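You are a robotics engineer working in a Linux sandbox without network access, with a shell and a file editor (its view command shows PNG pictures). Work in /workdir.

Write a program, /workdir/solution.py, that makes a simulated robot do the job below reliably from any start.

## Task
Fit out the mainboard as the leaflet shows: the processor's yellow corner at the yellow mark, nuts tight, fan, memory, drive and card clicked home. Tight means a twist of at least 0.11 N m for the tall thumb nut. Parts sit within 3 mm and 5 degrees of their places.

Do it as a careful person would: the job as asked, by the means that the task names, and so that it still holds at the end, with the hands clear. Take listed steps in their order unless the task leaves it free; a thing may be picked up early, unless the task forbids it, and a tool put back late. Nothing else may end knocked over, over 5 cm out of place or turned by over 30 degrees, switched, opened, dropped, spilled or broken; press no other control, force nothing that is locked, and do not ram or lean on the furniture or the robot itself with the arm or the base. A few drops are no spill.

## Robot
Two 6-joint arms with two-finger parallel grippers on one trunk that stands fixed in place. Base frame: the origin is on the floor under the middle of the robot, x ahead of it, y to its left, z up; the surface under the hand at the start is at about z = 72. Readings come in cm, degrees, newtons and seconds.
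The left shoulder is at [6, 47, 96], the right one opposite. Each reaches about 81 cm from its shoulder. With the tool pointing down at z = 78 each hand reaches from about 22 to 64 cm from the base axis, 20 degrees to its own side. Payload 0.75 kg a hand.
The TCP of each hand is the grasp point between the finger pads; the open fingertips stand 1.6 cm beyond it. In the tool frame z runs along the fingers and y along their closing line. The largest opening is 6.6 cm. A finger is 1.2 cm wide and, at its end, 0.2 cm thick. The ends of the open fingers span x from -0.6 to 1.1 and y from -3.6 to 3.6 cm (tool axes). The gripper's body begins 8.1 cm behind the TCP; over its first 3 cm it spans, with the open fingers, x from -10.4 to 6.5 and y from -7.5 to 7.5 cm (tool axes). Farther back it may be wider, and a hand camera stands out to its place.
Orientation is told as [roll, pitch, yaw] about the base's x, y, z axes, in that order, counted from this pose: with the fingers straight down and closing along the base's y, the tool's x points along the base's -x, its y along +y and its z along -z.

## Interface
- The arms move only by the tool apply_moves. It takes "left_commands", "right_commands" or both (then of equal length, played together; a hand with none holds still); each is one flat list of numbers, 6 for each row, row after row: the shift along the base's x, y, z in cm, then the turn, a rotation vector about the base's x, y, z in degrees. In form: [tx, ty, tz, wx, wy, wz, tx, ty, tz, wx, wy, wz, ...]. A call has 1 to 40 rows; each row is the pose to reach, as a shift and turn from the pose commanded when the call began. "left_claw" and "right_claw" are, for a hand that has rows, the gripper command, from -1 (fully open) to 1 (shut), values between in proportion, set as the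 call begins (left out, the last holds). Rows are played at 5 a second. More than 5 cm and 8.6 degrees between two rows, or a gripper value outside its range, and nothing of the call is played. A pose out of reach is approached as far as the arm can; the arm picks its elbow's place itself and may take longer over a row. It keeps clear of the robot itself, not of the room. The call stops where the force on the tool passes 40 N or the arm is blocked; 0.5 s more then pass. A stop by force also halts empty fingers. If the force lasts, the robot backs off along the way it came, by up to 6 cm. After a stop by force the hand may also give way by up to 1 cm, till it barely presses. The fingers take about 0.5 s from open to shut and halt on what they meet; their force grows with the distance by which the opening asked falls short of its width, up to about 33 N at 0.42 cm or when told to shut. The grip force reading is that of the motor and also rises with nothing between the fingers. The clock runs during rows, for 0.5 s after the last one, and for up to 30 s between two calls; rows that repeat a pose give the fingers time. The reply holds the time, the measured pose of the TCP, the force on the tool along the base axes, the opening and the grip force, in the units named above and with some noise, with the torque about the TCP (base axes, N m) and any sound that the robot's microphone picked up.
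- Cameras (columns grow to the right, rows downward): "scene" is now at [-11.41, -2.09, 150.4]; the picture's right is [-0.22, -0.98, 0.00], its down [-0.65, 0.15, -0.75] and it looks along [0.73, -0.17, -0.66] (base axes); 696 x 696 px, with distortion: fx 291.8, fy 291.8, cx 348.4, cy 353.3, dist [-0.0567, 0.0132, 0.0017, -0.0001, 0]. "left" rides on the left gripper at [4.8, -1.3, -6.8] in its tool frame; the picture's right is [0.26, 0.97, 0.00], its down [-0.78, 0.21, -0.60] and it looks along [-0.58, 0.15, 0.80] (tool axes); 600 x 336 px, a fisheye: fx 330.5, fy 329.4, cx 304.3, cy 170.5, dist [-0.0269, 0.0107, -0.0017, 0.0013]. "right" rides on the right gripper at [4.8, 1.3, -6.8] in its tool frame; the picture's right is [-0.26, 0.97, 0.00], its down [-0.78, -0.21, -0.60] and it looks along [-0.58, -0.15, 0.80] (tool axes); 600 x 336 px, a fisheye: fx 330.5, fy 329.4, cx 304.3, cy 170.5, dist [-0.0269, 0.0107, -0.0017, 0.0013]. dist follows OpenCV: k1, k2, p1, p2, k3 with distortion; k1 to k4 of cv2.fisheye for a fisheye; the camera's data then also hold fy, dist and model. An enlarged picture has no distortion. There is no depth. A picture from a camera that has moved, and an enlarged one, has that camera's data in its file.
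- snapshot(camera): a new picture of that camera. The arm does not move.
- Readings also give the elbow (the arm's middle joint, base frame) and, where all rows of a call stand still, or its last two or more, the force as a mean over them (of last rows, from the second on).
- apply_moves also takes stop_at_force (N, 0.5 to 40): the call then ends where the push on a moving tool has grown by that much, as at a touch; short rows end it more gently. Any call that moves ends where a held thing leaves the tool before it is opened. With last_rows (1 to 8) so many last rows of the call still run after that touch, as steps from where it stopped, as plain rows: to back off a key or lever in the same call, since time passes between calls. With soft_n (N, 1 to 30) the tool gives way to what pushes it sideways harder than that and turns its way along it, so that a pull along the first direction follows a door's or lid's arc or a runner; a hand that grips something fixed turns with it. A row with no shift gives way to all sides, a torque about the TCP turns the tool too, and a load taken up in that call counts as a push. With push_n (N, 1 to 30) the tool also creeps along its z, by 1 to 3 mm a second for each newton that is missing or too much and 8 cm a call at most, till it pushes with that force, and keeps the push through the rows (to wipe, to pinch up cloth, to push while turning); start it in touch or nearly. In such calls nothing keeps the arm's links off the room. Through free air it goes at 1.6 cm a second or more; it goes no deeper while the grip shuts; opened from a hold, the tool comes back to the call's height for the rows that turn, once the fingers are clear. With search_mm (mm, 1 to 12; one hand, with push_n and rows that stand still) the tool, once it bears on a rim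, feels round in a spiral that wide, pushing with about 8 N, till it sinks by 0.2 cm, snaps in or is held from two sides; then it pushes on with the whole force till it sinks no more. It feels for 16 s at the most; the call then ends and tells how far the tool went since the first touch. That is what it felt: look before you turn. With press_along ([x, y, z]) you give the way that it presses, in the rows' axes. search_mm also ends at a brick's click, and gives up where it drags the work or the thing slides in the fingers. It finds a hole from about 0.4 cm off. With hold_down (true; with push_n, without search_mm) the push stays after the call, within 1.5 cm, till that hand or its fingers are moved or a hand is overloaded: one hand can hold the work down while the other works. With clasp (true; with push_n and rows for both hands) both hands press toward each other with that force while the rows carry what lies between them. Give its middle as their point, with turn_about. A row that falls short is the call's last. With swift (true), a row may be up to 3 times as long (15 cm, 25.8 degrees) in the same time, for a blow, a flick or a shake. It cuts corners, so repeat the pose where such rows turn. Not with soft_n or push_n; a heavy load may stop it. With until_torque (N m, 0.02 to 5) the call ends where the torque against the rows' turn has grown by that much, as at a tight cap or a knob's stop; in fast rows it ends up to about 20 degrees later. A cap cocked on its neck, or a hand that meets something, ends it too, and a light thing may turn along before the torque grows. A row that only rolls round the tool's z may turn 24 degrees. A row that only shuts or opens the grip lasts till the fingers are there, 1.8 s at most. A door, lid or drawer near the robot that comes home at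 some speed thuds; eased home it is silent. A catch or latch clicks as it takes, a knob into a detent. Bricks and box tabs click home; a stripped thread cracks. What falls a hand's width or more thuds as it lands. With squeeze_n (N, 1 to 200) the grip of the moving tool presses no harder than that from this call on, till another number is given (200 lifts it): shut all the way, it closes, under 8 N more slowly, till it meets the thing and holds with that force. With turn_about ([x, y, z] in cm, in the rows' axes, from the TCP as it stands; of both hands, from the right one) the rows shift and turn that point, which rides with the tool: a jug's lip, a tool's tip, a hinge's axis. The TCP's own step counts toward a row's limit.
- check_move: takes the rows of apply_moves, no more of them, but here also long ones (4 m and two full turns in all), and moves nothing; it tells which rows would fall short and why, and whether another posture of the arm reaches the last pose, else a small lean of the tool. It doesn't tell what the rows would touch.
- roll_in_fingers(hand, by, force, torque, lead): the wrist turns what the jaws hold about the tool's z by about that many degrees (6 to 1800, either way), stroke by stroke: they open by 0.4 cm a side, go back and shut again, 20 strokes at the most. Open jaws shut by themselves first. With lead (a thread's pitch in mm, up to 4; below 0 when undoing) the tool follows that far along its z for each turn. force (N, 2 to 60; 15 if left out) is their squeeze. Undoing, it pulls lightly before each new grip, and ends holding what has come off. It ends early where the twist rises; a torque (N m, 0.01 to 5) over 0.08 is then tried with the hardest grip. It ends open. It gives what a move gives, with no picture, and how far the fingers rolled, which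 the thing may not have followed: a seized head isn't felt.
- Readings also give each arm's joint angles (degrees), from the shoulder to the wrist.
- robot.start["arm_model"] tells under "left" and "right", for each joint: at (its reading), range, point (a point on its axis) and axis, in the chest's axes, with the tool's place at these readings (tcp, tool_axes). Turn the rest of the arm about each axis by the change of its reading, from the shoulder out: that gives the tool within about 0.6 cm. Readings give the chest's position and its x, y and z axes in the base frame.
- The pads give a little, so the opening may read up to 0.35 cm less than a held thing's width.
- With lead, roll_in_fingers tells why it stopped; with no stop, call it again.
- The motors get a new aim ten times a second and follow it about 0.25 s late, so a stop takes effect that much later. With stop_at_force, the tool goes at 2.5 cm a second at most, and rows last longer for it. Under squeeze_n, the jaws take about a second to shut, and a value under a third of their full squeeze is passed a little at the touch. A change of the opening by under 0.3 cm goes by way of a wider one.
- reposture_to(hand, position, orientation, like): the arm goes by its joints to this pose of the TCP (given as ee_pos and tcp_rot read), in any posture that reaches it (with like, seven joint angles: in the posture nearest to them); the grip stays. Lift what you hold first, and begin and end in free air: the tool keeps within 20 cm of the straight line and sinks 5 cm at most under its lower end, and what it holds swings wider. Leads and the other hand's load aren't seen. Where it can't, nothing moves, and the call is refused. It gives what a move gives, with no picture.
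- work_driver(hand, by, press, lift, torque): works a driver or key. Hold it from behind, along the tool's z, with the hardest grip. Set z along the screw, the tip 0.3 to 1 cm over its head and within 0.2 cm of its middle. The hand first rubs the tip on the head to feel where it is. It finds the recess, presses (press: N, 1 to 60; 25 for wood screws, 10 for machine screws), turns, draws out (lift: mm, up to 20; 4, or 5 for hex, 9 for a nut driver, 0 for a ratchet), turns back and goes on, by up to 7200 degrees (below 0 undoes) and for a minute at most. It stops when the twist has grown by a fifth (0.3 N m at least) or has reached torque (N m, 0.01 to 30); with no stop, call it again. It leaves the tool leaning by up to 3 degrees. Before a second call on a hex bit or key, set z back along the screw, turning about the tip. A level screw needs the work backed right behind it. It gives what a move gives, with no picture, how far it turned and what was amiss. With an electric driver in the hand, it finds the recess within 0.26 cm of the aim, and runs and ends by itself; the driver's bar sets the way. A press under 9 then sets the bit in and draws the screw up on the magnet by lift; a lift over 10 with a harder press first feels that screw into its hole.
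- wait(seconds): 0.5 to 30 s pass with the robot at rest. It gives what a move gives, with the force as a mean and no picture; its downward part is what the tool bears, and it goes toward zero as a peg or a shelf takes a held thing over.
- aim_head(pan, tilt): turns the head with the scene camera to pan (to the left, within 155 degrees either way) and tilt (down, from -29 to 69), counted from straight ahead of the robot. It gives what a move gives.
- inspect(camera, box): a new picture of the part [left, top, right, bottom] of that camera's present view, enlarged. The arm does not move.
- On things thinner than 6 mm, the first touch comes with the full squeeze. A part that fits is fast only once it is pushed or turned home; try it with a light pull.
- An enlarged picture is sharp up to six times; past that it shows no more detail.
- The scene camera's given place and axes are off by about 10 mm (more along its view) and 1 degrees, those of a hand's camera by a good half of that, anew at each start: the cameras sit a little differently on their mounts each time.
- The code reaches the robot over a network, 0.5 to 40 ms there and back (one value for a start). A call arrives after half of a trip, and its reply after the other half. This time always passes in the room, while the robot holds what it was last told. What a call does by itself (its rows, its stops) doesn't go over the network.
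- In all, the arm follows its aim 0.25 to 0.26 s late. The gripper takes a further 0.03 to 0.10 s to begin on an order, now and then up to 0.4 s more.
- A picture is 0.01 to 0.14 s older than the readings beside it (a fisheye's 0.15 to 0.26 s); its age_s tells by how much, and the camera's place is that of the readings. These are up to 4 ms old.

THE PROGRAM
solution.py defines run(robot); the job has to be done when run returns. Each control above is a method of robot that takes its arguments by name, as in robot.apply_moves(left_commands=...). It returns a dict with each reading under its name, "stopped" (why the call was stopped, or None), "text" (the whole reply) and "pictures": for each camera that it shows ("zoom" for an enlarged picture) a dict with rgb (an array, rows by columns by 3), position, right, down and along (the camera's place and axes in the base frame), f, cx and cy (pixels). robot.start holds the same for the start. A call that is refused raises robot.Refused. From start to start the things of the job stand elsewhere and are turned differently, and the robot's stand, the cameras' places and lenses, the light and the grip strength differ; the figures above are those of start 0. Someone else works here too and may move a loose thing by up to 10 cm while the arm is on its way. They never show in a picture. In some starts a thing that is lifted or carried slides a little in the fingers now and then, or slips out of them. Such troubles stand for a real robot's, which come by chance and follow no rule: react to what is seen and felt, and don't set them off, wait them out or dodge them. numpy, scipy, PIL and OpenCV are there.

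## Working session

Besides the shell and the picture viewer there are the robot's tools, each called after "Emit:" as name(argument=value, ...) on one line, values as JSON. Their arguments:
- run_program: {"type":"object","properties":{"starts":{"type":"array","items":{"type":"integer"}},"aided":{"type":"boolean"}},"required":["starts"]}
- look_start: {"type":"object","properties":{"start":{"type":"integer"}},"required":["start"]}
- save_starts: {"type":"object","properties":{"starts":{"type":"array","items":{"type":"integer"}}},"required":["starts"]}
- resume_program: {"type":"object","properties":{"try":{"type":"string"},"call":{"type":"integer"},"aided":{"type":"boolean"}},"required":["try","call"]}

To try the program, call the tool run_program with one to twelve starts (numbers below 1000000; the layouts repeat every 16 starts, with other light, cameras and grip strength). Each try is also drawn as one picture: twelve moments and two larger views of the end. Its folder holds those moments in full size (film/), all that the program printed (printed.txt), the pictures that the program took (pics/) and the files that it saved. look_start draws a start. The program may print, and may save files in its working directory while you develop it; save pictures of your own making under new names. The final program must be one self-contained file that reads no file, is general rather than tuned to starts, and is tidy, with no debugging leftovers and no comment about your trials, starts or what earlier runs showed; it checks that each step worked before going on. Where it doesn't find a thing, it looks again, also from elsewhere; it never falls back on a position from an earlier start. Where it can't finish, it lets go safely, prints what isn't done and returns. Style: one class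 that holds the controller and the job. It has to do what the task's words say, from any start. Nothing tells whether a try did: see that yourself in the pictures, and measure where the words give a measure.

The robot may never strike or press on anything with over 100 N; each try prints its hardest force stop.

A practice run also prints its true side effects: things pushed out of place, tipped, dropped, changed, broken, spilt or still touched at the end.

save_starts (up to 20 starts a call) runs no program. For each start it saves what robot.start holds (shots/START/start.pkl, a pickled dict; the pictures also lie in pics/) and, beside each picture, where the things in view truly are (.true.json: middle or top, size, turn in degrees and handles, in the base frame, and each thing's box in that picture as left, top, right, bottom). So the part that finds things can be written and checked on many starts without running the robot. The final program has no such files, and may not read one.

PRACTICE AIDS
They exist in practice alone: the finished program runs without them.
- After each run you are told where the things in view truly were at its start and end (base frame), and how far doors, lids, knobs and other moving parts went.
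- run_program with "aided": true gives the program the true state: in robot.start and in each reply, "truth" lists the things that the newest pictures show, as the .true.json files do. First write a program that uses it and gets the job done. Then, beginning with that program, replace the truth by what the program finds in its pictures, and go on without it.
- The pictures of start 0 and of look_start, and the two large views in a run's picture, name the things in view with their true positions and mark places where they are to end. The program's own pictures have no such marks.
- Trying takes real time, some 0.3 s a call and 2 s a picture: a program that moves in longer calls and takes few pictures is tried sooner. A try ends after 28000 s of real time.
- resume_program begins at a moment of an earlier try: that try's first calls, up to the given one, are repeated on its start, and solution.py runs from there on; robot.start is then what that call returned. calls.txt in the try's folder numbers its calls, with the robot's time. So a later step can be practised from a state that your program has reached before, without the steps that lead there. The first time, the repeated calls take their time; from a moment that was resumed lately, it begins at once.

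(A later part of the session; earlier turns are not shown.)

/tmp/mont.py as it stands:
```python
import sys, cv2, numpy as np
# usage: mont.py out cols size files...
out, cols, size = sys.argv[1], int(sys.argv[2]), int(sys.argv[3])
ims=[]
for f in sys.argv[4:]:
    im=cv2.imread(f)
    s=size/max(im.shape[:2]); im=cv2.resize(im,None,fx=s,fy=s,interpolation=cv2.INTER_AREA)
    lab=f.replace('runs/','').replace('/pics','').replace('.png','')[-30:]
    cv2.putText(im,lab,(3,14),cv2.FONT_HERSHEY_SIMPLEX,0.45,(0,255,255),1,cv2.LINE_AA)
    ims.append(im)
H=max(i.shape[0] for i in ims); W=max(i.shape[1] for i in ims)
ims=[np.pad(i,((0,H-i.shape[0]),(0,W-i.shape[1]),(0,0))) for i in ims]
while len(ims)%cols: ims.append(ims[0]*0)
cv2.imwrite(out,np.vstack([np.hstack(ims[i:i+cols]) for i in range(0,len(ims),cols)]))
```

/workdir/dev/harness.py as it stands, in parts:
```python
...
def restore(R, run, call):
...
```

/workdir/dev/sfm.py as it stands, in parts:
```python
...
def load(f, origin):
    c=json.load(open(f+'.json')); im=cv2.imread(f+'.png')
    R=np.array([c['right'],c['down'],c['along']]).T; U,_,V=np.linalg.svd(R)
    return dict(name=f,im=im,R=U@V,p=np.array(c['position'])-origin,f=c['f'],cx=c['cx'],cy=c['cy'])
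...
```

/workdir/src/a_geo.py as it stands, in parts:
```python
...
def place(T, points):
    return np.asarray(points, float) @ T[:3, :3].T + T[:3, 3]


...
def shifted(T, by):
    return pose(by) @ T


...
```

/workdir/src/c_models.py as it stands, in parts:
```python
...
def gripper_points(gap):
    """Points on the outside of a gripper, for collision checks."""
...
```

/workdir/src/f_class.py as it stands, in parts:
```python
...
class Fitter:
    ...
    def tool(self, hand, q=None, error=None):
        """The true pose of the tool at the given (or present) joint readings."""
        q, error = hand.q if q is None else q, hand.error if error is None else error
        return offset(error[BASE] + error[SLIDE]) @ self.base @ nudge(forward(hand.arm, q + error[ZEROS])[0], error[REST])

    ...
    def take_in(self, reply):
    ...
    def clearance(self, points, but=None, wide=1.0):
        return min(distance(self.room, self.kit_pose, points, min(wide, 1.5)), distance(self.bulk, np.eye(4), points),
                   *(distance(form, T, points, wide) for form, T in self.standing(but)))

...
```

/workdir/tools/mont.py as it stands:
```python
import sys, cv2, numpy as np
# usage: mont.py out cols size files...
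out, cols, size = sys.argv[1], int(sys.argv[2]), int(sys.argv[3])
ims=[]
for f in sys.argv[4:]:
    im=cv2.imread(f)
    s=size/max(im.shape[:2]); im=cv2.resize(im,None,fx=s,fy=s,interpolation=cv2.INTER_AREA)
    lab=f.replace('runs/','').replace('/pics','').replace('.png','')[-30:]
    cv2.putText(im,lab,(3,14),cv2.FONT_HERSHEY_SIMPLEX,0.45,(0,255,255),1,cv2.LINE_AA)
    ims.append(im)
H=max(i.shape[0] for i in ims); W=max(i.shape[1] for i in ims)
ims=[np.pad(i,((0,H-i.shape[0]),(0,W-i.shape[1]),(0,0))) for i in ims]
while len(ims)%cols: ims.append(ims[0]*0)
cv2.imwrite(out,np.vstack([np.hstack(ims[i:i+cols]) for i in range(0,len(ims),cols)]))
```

```bash
cd /workdir; grep wall runs/048*/log.txt; grep -n "^def mainboard" -A28 src/c_models.py; grep -n "^def processor" -A6 src/c_models.py; python tools/mont.py view/a.png 3 660 runs/048_start37/ov_0047.jpg runs/048_start37/ov_0051.jpg runs/048_start37/ov_0067.jpg runs/048_start37/ov_0095.jpg runs/048_start79/ov_0092.jpg runs/048_start79/ov_0107.jpg; grep -h "sits" runs/04[0-8]*/log.txt | head -0; for r in runs/03[5-9]* runs/04[0-8]*; do [ -f $r/log.txt ] && echo $r $(grep -v "    follow" $r/log.txt | awk '/PLAN processor/{p=1; printf "%s %s pitch %s | ", $5,$6,$8} /checkpoint heatsink|PLAN heatsink|PLAN [a-oq-z]/{p=0} p&&/sits/{ if ($0!=last) {last=$0; sub(/.*sits/,""); printf "%s ", $0}}' | cut -c1-260); done 2>/dev/null | grep pitch
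```

```text
runs/048_start35/log.txt:[0 0s] wall 09:36:44
runs/048_start35/log.txt:[800 1463s] wall 10:17:51
runs/048_start37/log.txt:[0 0s] wall 09:36:45
runs/048_start37/log.txt:[137 257s] wall 09:44:29
runs/048_start44/log.txt:[0 0s] wall 09:36:44
runs/048_start44/log.txt:[834 1515s] wall 10:17:55
runs/048_start79/log.txt:[0 0s] wall 09:36:45
runs/048_start79/log.txt:[382 693s] wall 09:57:37
38:def mainboard():
39-    """The mainboard on its tray; the origin is on the table under its middle."""
40-    stud = [disc(.355, (0, .96), METAL, 6), disc(.19, (.96, 2.2), METAL)]
41-    socket = [box(2.2, 2.2, (0, .41), BLACK), *corner_guides(2.2, 1.91, 1, (.41, .68), BLACK)]
42-    parts = moved(socket + copies(stud, square(*STUDS)), (*SOCKET, 0))
43-    parts += copies(slot(7, .41, .73, .21, .1, WHITE), MEMORY_SLOTS)
44-    parts += moved(slot(4.6, .41, .77, .23, .1, NAVY), (*CARD_SLOT, 0), 90 * Z)
45-    parts += moved(slot(1.09, .54, .76, .35, .22, SCARLET), (*DRIVE_PORT, 0), 90 * Z)
46-    parts += [prism([(-.65, 4.65), (.56, 4.65), (-.65, 3.44)], (0, .02), YELLOW)]
47-    parts += moved([disc(1.1, (0, .33), BLACK), disc(1, (.33, .41), METAL)], (-4, 5, 0))
48-    parts += [box((-4.9, -2.9), (-2.7, .3), (0, .7), METAL), box((.5, 5.5), (-11.3, -10.5), (0, 1), BLACK)]
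49-    for x, y, half in ((-5, 9, .45), (-7.8, 9.8, .35), (-4, -4.5, .4), (-8.2, -3.6, .3), (-7, -9.5, .5)):
50-        parts += moved([box(half, half, (0, .1), BLACK)], (x, y, 0))
51-    parts += copies([box(.39, .39, (0, .58), GREY)], [(8.4, -1.9 + 1.25 * k) for k in range(7)])
52-    parts += copies([disc(.3, (0, .79), (*BLACK[:3], 0))], [(-.8 + 1.3 * k, 7.9) for k in range(7)])
53-    parts += copies([disc(.29, (0, .12), METAL)], square(8.9, 10.8))
54-    for x, height in (((-2.4, -.4), 2.8), ((.5, 2.7), 1.4), ((3.3, 5.3), 2.6), ((5.9, 7.7), 2.8)):
55-        parts += [box(x, (9.2, 11.4), (0, height), METAL)]
56-    return [box(10.25, 12.25, (KIT_TOP, 1.9), GREY), box(9.55, 11.45, (BOARD_TOP - .16, BOARD_TOP), GREEN),
57-            *moved(parts, BOARD_TOP * Z)]
58-
59-
60-def kit_board():
61-    """The blue board with its holders, in the mainboard's frame."""
62-    holders = copies([disc(.89, (0, 1.2), BLACK)], CUPS) + copies([box(1.16, 1.16, (0, 1), BLACK)], [PEDESTAL])
63-    holders += copies([box(.9, 7.55, (0, .66), BLACK)], STICK_HOLDERS)
64-    holders += copies([box(.73, 1.66, (0, .66), BLACK)], [DRIVE_HOLDER])
65-    holders += copies([box(.92, 5.15, (0, .66), BLACK), box((-1.73, -.52), (-5.8, 4.2), (0, 1.15), BLACK)], [CARD_HOLDER])
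66-    return [box((-14.3, 10.7), 39, (KIT_TOP - .01, KIT_TOP), BLUE), *moved(holders, KIT_TOP * Z)]
69:def processor():
70-    return [box(1.872, 1.872, (0, .17), (25, 80, 45, 1)), box(1.605, 1.605, (.17, .46), WHITE),
71-            prism([(-1.555, 1.555), (-.59, 1.555), (-1.555, .59)], (.46, .47), YELLOW)]
72-
73-
74-def heatsink():
75-    plate, fins = .45, 2.42
runs/042_start43 left 7.4 pitch -10 | left 7.5 pitch 5 | right 2.8 pitch 20 | [ 0.03 0.06 0.07 0.4 0.28 -0.04] [ 0.02 0.03 -0.03 -0.96 -0.61 0.23]
runs/043_start32 right 4.6 pitch 25 | [ 0.02 0.02 0.18 0.79 0.3 -0.69] [-0.26 1.04 0.25 0.24 -1.13 -0.87] [ 0.05 0.09 0.21 0.58 -0.08 -0.39] [-0.22 1.08 0.27 -0.2 -1.73 -0.21] [ 0.07 -0.01 0.21 0.41 0.23 -0.29] [ 0.02 1.04 0.29 0.46 -1.36 -0.45] right
runs/043_start45 left 5.3 pitch 25 | [-0.07 0.02 0.09 -1.08 0.46 -0.42] [ 0.01 -0.01 -0.06 -0.69 -0.81 0.14]
runs/043_start47 left 4.4 pitch 25 | [ 0.05 -0.06 0.13 -1.21 -1.71 0.13] [ 0. 0. 0.01 -1.52 -1.75 0.27]
runs/043_start49 left 6.7 pitch 5 | left 7.2 pitch 5 | right 3.2 pitch -10 | right 2.6 pitch 10 | [-0. -0.45 0.15 -4.56 -0.42 0.79] [-0.03 0. 0.07 0.33 0.42 0.05] [ 0.03 0.03 -0.01 0.28 -1.39 -0.08]
runs/045_start48 right 4.6 pitch 25 | [ 0.06 0.06 0.23 0.33 0.24 -0.16] [-0.02 -0.01 -0.03 -0.67 -1.08 0.74]
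runs/045_start63 left 4.4 pitch 25 | left 4.4 pitch 25 | [ 0.1 -0.1 0.22 -1.43 -0.61 -0.03] [-0.02 0.01 -0. -1.61 -1.87 0.73]
runs/048_start35 left 2.3 pitch 15 | [ 0.11 -0.1 0.29 0.23 -1.55 -0.26] [ 0.03 -0.03 0.08 -0.1 -0.38 0.28] [ 0.08 -0.05 0.12 -2.52 0.15 0.09]
runs/048_start37 left 5.1 pitch 30 | [ 0.11 -0.05 0.27 -1.05 -0.27 -0.38] [-0.04 -0.03 0.27 -0.13 -0.25 -0.2 ] [ 0.11 -0.05 0.28 -0.24 -0.47 -0.4 ] left 5.2 pitch 30 | [ 0.33 -0.12 0.3 -2.17 -0.14 -0.11] [ 0.01 -0.19 0.24 -3.96 -0.3 0.21] [ 0.13 -0.2 0.29 -1.59
runs/048_start44 right 1.6 pitch 5 | [ 0.06 0. 0.15 1. 0.06 -0.25] [-0.02 0.03 -0.05 -0.82 -0.51 0.3 ]
runs/048_start79 left 4.4 pitch 25 | [-0.01 -0.12 0.14 -4.19 -0.83 0.46] left 4.9 pitch -30 | [ 0.28 -0.08 0.27 -0.34 -0.5 -0.54] [ 0.05 -0.02 0.01 -0.45 0.36 0.15] [ 0.02 0.03 0.02 -0.29 0.09 0.47]
```

View /workdir/view/a.png

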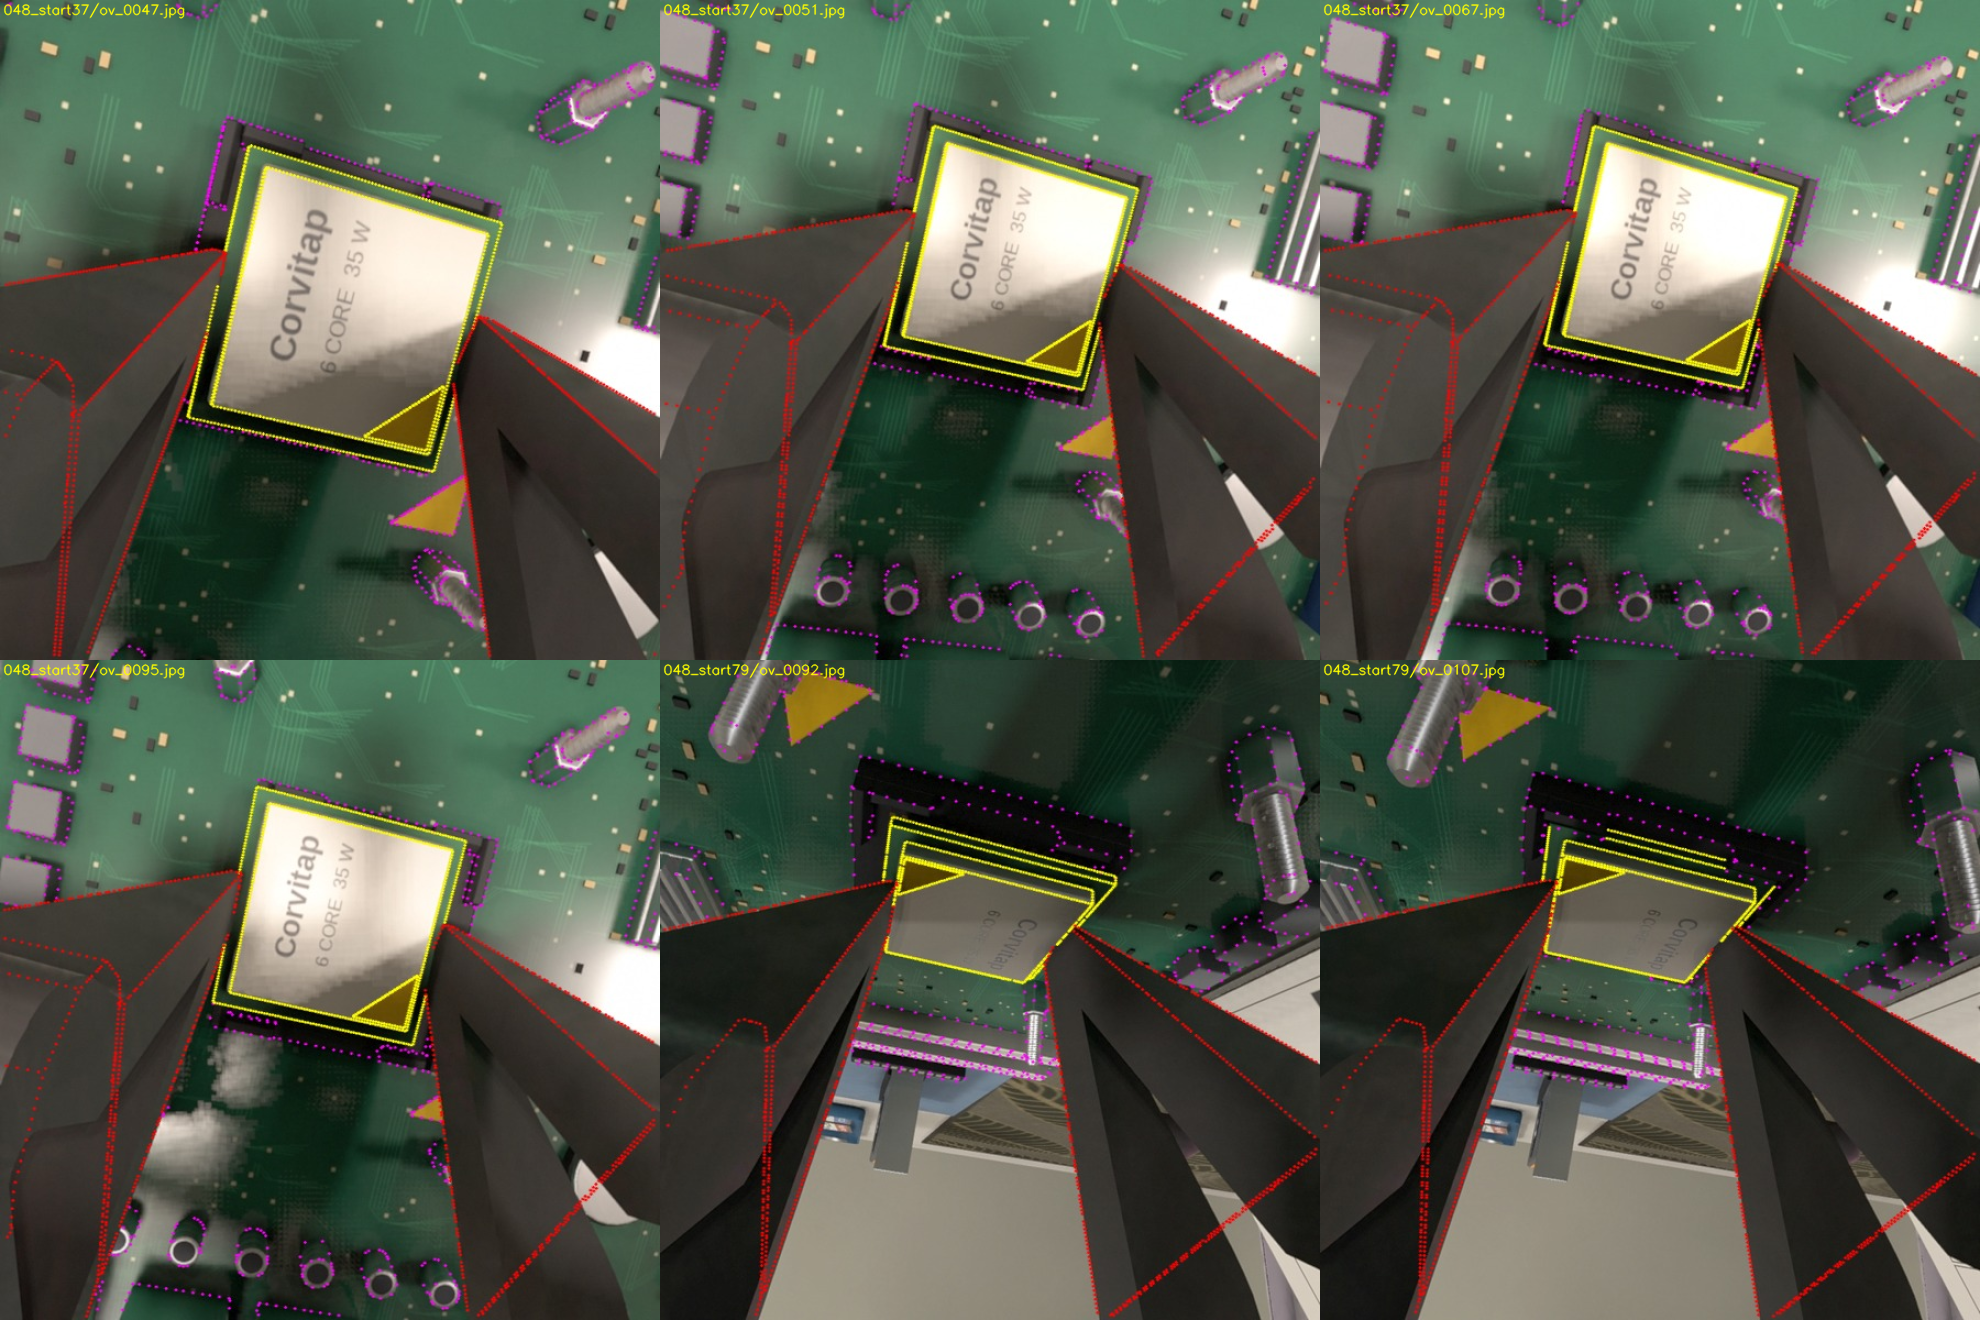

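```bash
cd /workdir; grep -v "    follow" runs/048_start79/log.txt | grep -v "^  \|^Trace\|^KeyErr\|^$" | cut -c1-220 | awk '/checkpoint nut/{p=1} p' | grep -v "stance [246]" | head -120
```

```text
[138 266s] checkpoint nut
[138 266s] PLAN nut left 2.2 pitch -20 0 skew 0.0 True []
[141 281s] learn 0.74 1318 [ 0.12 -0.06  0.04 -0.12 -0.12 -0.04]
[141 281s] sight nut True [(0.89, 0.37), (0.89, 0.36)] 249 [-0.08  0.01 -0.03  0.83 -0.32 -0.27]
[143 284s] sight nut False [(0.74, 0.37), (0.74, 0.37)] 338 [ 0.05  0.04  0.09 -0.29  0.2  -0.18]
[144 286s] at grasp [-0.05  0.05 -0.02  0.03  0.3  -0.34]
[145 287s] gap 1.47 33.5
[147 289s] sight nut False [(0.73, 0.38), (0.73, 0.38)] 370 [-0.05  0.    0.03  0.8   0.5  -0.35]
[149 296s] learn 0.81 1770 [-0.02 -0.01 -0.03 -0.21  0.05 -0.1 ]
[149 296s] sight nut True [(0.73, 0.24), (0.73, 0.24)] 366 [-0.02  0.02 -0.    0.04  0.01 -0.11]
[151 299s] learn 0.81 1836 [-0.04  0.04  0.04  0.24  0.2   0.13]
[151 299s] sight nut True [(0.7, 0.23), (0.7, 0.23)] 380 [ 0.    0.    0.01 -0.07 -0.19 -0.17]
[157 310s] settled [ 0.05 -0.06  0.39 -0.03 -0.08  0.01]
[157 310s] checkpoint lined
[158 312s] down 1 [0.01 0.03 0.03 0.09 0.03 0.04] [-12.1, 12.8, 3.1]
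[160 313s] learn 0.78 1373 [ 0.02 -0.04 -0.03 -0.18 -0.21  0.06]
[160 313s] sight nut True [(0.73, 0.25), (0.73, 0.25)] 374 [-0.01  0.02 -0.01  0.45  0.24  0.09]
[160 313s] sits [ 0.   -0.01 -0.02  0.32  0.23 -0.01]
[160 313s] sits [ 0.   -0.01 -0.02  0.32  0.23 -0.01]
[164 319s] learn 0.84 1226 [ 0.02  0.08  0.01  0.21  0.16 -0.07]
[164 319s] sight nut True [(0.69, 0.25), (0.69, 0.25)] 410 [-0.01  0.01 -0.01 -0.05 -0.1   0.8 ]
[164 319s] sits [ 0.   -0.01 -0.02  0.23  0.1   0.78]
[164 319s] checkpoint screw
[164 319s] stance 161 left [120  18 204] 5.6 [44. 58. 49.  6. 56.  5.]
[166 323s] learn 0.82 1176 [ 0.12 -0.16 -0.01 -0.63 -0.13 -0.1 ]
[177 341s] MISHAP Traceback (most recent call last):
[178 342s] took over [-0.06  0.01 -0.    0.21 -0.01 -0.2 ]
[182 348s] learn 0.81 1494 [-0.09  0.07  0.03  0.16  0.23 -0.03]
[182 348s] sight nut True [(0.75, 0.28), (0.75, 0.28)] 412 [ 0.   -0.01 -0.02  0.37  0.16 -0.16]
[182 348s] nut is at [ 0.   -0.01  0.41] 28.303421953045717
[182 348s] screw 28 28 []
[182 348s] stance 161 left [120  18 204] 5.6 [44. 58. 49.  6. 56.  5.]
[184 351s] learn 0.84 1236 [ 0.    0.01 -0.06 -0.26  0.1  -0.12]
[189 358s] MISHAP Traceback (most recent call last):
[190 358s] took over [-0.05 -0.01  0.05  0.22 -0.04 -0.3 ]
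[194 364s] learn 0.82 1685 [-0.03 -0.07  0.07 -0.02  0.06 -0.  ]
[194 364s] sight nut True [(0.75, 0.28), (0.75, 0.28)] 412 [ 0.   -0.01 -0.01  0.37  0.16 -0.4 ]
[194 364s] nut is at [ 0.   -0.01  0.41] 56.70905778804719
[194 364s] screw 57 57 []
[194 364s] stance 161 left [120  18 204] 5.6 [44. 57. 49.  6. 56.  5.]
[196 368s] learn 0.83 1279 [ 0.16 -0.03 -0.01 -0.47 -0.12 -0.13]
[201 374s] MISHAP Traceback (most recent call last):
[202 375s] took over [-0.06 -0.01  0.02  0.21  0.02 -0.4 ]
[206 381s] learn 0.81 1632 [-0.11  0.04 -0.01  0.19  0.21  0.13]
[206 381s] SLID [ 0.05 -0.   -0.   -0.   -0.   -0.11] [-0.02 -0.04  0.    0.   -0.   -0.02]
[206 381s] sight nut True [(0.75, 0.28), (0.75, 0.28)] 411 [-0.01 -0.   -0.    0.42  0.22 -0.32]
[206 381s] nut is at [-0.01 -0.    0.41] 85.06956512080812
[206 381s] screw 85 85 []
[206 381s] stance 161 left [120  18 204] 5.7 [44. 58. 49.  6. 56.  5.]
[208 384s] learn 0.84 1235 [ 0.01 -0.   -0.03 -0.29  0.04 -0.16]
[213 391s] MISHAP Traceback (most recent call last):
[214 391s] took over [-0.1  -0.01  0.09  0.4  -0.1  -0.5 ]
[218 397s] learn 0.83 1618 [-0.06  0.02  0.01  0.16  0.19  0.09]
[218 397s] sight nut True [(0.75, 0.27), (0.74, 0.27)] 412 [-0.   -0.01 -0.01  0.41  0.23 -0.12]
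[218 397s] nut is at [-0.   -0.01  0.39] 113.57190917612414
[218 397s] screw 114 114 []
[218 397s] stance 161 left [120  18 204] 5.6 [44. 58. 49.  6. 56.  5.]
[220 401s] learn 0.83 1273 [ 0.04  0.05  0.02 -0.2   0.01 -0.14]
[229 415s] MISHAP Traceback (most recent call last):
[230 415s] took over [-0.05 -0.03  0.05  0.18  0.01 -0.3 ]
[234 422s] learn 0.81 1576 [-0.01 -0.05  0.03  0.05  0.04 -0.  ]
[234 422s] sight nut True [(0.75, 0.28), (0.75, 0.28)] 412 [-0.01 -0.   -0.01  0.42  0.2  -0.44]
[234 422s] nut is at [-0.01 -0.    0.39] 142.6062476464795
[234 422s] screw 143 143 []
[234 422s] stance 161 left [120  18 204] 5.6 [44. 57. 49.  6. 56.  5.]
[236 425s] learn 0.85 1275 [ 0.01 -0.02  0.14 -0.27  0.05 -0.16]
[248 447s] MISHAP Traceback (most recent call last):
[249 448s] took over [ 0.03 -0.02  0.01 -0.09  0.02 -0.6 ]
[253 457s] learn 0.8 1482 [-0.07  0.04 -0.04  0.13  0.18  0.1 ]
[253 457s] sight nut True [(0.75, 0.27), (0.75, 0.27)] 412 [-0.01 -0.01  0.01  0.41  0.15 -0.21]
[253 457s] nut is at [-0.01 -0.01  0.35] 464.23310183991816
[253 457s] screw 464 464 []
[253 457s] stance 161 left [120  18 204] 5.6 [44. 58. 49.  6. 56.  5.]
[255 461s] learn 0.85 1290 [ 0.04 -0.01 -0.04 -0.21 -0.03 -0.1 ]
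[258 467s] apply_moves ['stopped in row 9 (left hand): the arm was blocked (hand on something outside); the commanded pose is now the measured one']
[259 468s] took over [ 0.14 -0.01  0.11  0.01 -0.08 -0.5 ]
[259 468s] MISHAP the hand was stopped
[260 468s] took over [-0.05 -0.01 -0.23  0.11  0.27  0.  ]
[264 475s] learn 0.28 551 [-0.2   0.08 -0.03 -0.13 -0.17 -0.35]
[264 475s] learn 0.26 535 [ 0.04  0.01 -0.11 -0.1  -0.59 -0.23]
[264 475s] sight nut False [(0.73, 0.27), (0.39, 0.0)] 335 [1.21 0.97 0.07 0.74 1.35 0.07]
[264 475s] nut is at [1.21 0.97 0.41] 464.23310183991816
[264 475s] MISHAP the nut is off its stud
[265 477s] took over [-0.   -0.02  0.05 -0.    0.13  0.  ]
[266 478s] took over [ 0.07 -0.12  0.04 -0.03  0.04  0.  ]
[270 482s] check nut 0.47
[270 482s] check nut 0.47
[270 482s] check nut 0.4
[270 482s] check nut 0.25
[270 482s] check fan 0.37
[270 482s] check stick 0.34
[270 482s] check stick 0.32
[270 482s] check drive 0.37
[270 482s] check card 0.26
[270 482s] PLAN nut left 2.5 pitch -20 0 skew 0.0 True []
[272 495s] sight nut False [(0.85, 0.4), (0.86, 0.4)] 262 [ 0.02  0.   -0.03  0.67 -0.11 -0.13]
[274 498s] sight nut False [(0.73, 0.47), (0.73, 0.48)] 403 [ 0.    0.03  0.1  -0.16  0.09  1.76]
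[277 504s] at grasp [-0.02  0.   -0.02  0.02 -0.   -0.13]
[278 505s] gap 1.47 33.0
[280 507s] sight nut False [(0.75, 0.32), (0.76, 0.32)] 368 [-0.    0.01 -0.    0.46  0.28 -0.56]
[282 513s] learn 0.3 623 [ 0.03 -0.01  0.02  0.09 -0.13  0.25]
[282 513s] learn 0.31 616 [-0.64  0.95 -0.34  2.3  -0.06  0.81]
[282 513s] sight nut False [(0.76, 0.15), (0.76, 0.15)] 376 [-0.02  0.03  0.    0.12 -0.04 -0.06]
[284 516s] learn 0.31 693 [-0.23 -0.88  0.29 -0.38  1.04  0.67]
[284 516s] learn 0.28 651 [ 0.72 -0.68 -0.82 -0.1  -0.23 -2.39]
[284 516s] sight nut False [(0.7, 0.07), (0.72, 0.08)] 371 [-0.   -0.    0.01 -0.12 -0.08 -0.06]
[288 525s] settled [ 0.05  0.22 -0.11  0.36  0.25  0.1 ]
[288 525s] checkpoint lined
[289 527s] down 1 [ 0.16  0.36 -0.15  0.37  0.27  0.27] [-7.8, 5.7, 7.1]
[291 528s] learn 0.28 499 [-0.26 -1.12  0.09 -1.12  0.83  0.7 ]
[291 528s] learn 0.27 454 [ 0.04 -0.   -0.04  0.9   0.19  0.74]
[291 528s] sight nut False [(0.72, 0.09), (0.73, 0.09)] 363 [-0.01  0.    0.01 -0.04 -0.03  0.06]
[291 528s] sits [-0.29 -0.38 -0.04 -0.38 -0.15 -0.26]
[291 528s] sits [-0.29 -0.38 -0.04 -0.38 -0.15 -0.26]
[291 528s] MISHAP the nut doesn't go home
[292 530s] took over [ 0.03  0.07 -0.02  0.01  0.25  0.  ]
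[294 533s] took over [-0.05 -0.09  0.    0.05 -0.01  0.  ]
[296 536s] learn 0.31 590 [ 1.04 -1.61 -0.63  0.39 -0.35  5.86]
[296 536s] learn 0.34 668 [-0.52 -2.21  0.89 -2.05 -1.06 -1.06]
[296 536s] sight nut False [(0.75, 0.14), (0.75, 0.14)] 375 [ 0.01  0.01 -0.01  0.21  0.01 -0.17]
```

```bash
cd /workdir; export OMP_NUM_THREADS=1 OPENBLAS_NUM_THREADS=1; grep -n "^def heatsink" -A6 src/c_models.py; grep "^\[25[3-8] " runs/048_start79/log.txt | cut -c1-250; cat > dev/t75.py <<'P'
exec(open('/workdir/dev/harness.py').read())
os.chdir('/tmp')
class R: 
    def say(s,*a): pass
def trace(run,state,calls):
    f=restore(R(),run,state); log=pickle.load(open(glob.glob(f'/workdir/runs/{run}/log.pkl')[0],'rb'))
    t=f.move.thing; h=f.move.hand; seat=shifted(t.pose,-SCREW_TRAVEL*Z)
    for n in calls:
        name,k,r=log[n-1]
        if name not in('apply_moves','reposture_to'): print(n,name); continue
        f.take_in(r); T=f.tool(h)
        print(n,name,len(k.get(h.side+'_commands',[]))//6,h.q.round(1),'pinch',(place(T,PINCH)-seat[:3,3]).round(2),'clear',round(f.clearance(place(T,gripper_points(r[h.side+'_finger_gap'])),t),2),'gap',r[h.side+'_finger_gap'],r[h.side+'_force'],r[h.side+'_wrist_torque'])
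trace('048_start79',164,range(235,261))
P
python dev/t75.py; python tools/mont.py view/a.png 2 800 runs/048_start79/ov_0253.jpg runs/048_start79/ov_0264.jpg
```

```text
74:def heatsink():
75-    plate, fins = .45, 2.42
76-    return [box(3.7, 4.7, (0, plate), (*ALLOY[:3], 0)), box(2.82, 2.82, (plate, fins), (105, 105, 105, 0)),
77-            *copies([disc(.29, (plate - .01, plate + .003), (*GREY[:3], 0))], square(*STUDS)),
78-            *corner_guides(2.82, 2.56, 1.75, (fins, 2.9), BLACK)]
79-
80-
[253 457s] learn 0.8 1482 [-0.07  0.04 -0.04  0.13  0.18  0.1 ]
[253 457s] sight nut True [(0.75, 0.27), (0.75, 0.27)] 412 [-0.01 -0.01  0.01  0.41  0.15 -0.21]
[253 457s] nut is at [-0.01 -0.01  0.35] 464.23310183991816
[253 457s] screw 464 464 []
[253 457s] stance 161 left [120  18 204] 5.6 [44. 58. 49.  6. 56.  5.]
[253 457s] stance 60 left [135  18 180] 6.7 [45. 57. 50. -0. 54.  0.]
[253 457s] stance 40 left [120  18 180] 7.6 [ 44.  58.  49.   6.  56. -19.]
[253 457s] stance 28 left [135  18 180] 8.8 [45. 57. 50. -0. 54.  0.]
[254 461s]     follow 0 5 miss [-0.27  0.19 -0.34] dq [ 0.01 -0.15  0.86  0.12 -0.13 -0.14] [ 1.  1.  1.  1. -1. -1.] lag [-1.01 -0.8  -0.1   0.43  1.28  0.37  2.43]
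[255 461s] learn 0.85 1290 [ 0.04 -0.01 -0.04 -0.21 -0.03 -0.1 ]
[256 463s]     follow 1 3 miss [-0.03 -0.01 -0.2 ] dq [ 0.07  0.29 -0.22 -0.16  0.09  0.14] [-0.7  1.   1.   1.  -1.  -1. ] lag [-1.17 -0.65 -0.    0.37  1.22  0.38  2.44]
[258 467s] apply_moves ['stopped in row 9 (left hand): the arm was blocked (hand on something outside); the commanded pose is now the measured one']
235 apply_moves 9 [ 43.7  53.9  48.9   5.7  59.8 -19.5] pinch [-0.33  0.    5.35] clear 2.52 gap 2.25 [-11.1, 9.9, -2.1] [-0.07, -0.19, 0.02]
236 inspect
237 apply_moves 8 [ 43.3  55.6  50.5   6.2  55.9 -20.4] pinch [0.03 0.12 2.93] clear 0.26 gap 2.25 [6.8, -7.5, -1.3] [0.07, -0.07, 0.01]
238 apply_moves 7 [ 43.3  55.3  49.6   6.1  57.3 -20.1] pinch [0.05 0.07 3.75] clear 1.03 gap 2.25 [0.7, 0.0, -1.8] [-0.05, 0.07, -0.05]
239 apply_moves 6 [ 43.3  55.2  49.9   6.1  56.6 -20.1] pinch [0.13 0.02 3.65] clear 0.91 gap 2.25 [-8.0, 7.7, -1.6] [0.0, -0.08, 0.0]
240 apply_moves 6 [ 43.4  56.   49.4   6.1  56.6 -20.4] pinch [ 0.17 -0.04  3.14] clear 0.42 gap 2.25 [-2.4, 2.2, -3.0] [-0.06, -0.21, -0.01]
241 apply_moves 4 [ 43.2  55.9  49.3   6.9  56.7 -20.6] pinch [ 0.12 -0.08  3.24] clear 0.53 gap 2.25 [-2.8, 0.9, -1.2] [0.23, 0.14, -0.03]
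242 apply_moves 11 [ 43.2  55.9  49.    6.7  57.8 165.6] pinch [ 0.13 -0.14  3.44] clear 0.66 gap 2.25 [10.8, -8.6, -1.0] [0.16, -0.02, -0.08]
243 apply_moves 6 [ 43.2  55.9  49.3   6.7  57.  165.8] pinch [ 0.26 -0.21  3.37] clear 0.56 gap 2.25 [-3.3, 3.4, 0.0] [-0.13, 0.01, -0.01]
244 apply_moves 6 [ 43.2  55.9  49.2   7.   57.3 165.3] pinch [ 0.19 -0.27  3.44] clear 0.6 gap 2.25 [3.4, -4.1, 0.8] [0.13, 0.14, -0.06]
245 apply_moves 6 [ 43.1  55.5  50.2   6.9  56.6 165.5] pinch [ 0.13 -0.06  3.25] clear 0.54 gap 2.25 [-11.8, 10.9, -1.9] [-0.04, -0.13, 0.03]
246 apply_moves 1 [ 43.2  55.5  49.7   6.9  57.2 165.3] pinch [ 0.03 -0.18  3.49] clear 0.77 gap 1.57 [-5.2, 4.2, -0.6] [0.2, 0.0, -0.01]
247 apply_moves 14 [  43.2   55.5   49.4    7.1   58.  -155.4] pinch [ 0.02 -0.04  3.61] clear 0.92 gap 1.69 [-8.8, 7.7, 1.2] [-0.04, -0.03, 0.03]
248 snapshot
249 reposture_to 0 [  43.2   55.5   49.4    7.    58.  -156. ] pinch [ 0.01 -0.04  3.62] clear 0.93 gap 1.69 [-7.0, 6.3, -1.4] [-0.05, -0.18, -0.01]
250 apply_moves 1 [  43.2   55.5   49.2    7.    58.1 -155.6] pinch [ 0.05 -0.1   3.74] clear 1.09 gap 2.28 [-11.7, 11.1, -0.7] [-0.2, -0.16, -0.01]
251 apply_moves 8 [  43.2   54.    47.7    6.8   60.7 -155.2] pinch [ 0.21 -0.2   6.05] clear 3.0 gap 2.28 [-12.9, 11.6, -1.6] [-0.06, -0.17, 0.07]
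252 apply_moves 27 [46.1 37.8 81.1 -0.  29.6  0.7] pinch [-2.93  1.57  6.73] clear 3.0 gap 2.28 [5.2, -6.1, 0.1] [0.17, 0.12, -0.02]
253 inspect
254 apply_moves 9 [ 43.5  53.9  49.3   5.9  59.6 -19.7] pinch [-0.27  0.17  5.15] clear 2.37 gap 2.28 [-11.8, 9.7, -2.9] [-0.21, -0.13, 0.09]
255 inspect
256 apply_moves 8 [ 43.5  56.1  49.8   6.   56.1 -20.1] pinch [ 0.01 -0.02  2.73] clear 0.02 gap 2.28 [4.5, -4.6, -1.3] [-0.03, -0.19, 0.02]
257 apply_moves 4 [ 43.3  56.1  49.7   6.6  56.6 -20.2] pinch [-0.01  0.07  2.84] clear 0.16 gap 2.28 [2.9, -3.0, -1.9] [-0.12, -0.13, 0.02]
258 apply_moves 11 [43.4 55.9 49.   4.3 57.9 66.5] pinch [0.25 0.36 3.3 ] clear 0.8 gap 2.28 [4.9, -4.4, 1.5] [0.11, -0.11, -0.06]
259 reposture_to 0 [43.5 55.9 49.1  4.3 57.8 66. ] pinch [0.12 0.26 3.25] clear 0.72 gap 2.28 [-5.5, 5.5, -1.4] [-0.05, -0.19, -0.04]
260 reposture_to 0 [43.4 55.9 48.9  4.4 58.1 66. ] pinch [0.15 0.26 3.38] clear 0.85 gap 2.28 [-12.3, 10.1, -0.6] [-0.08, -0.22, -0.04]
```

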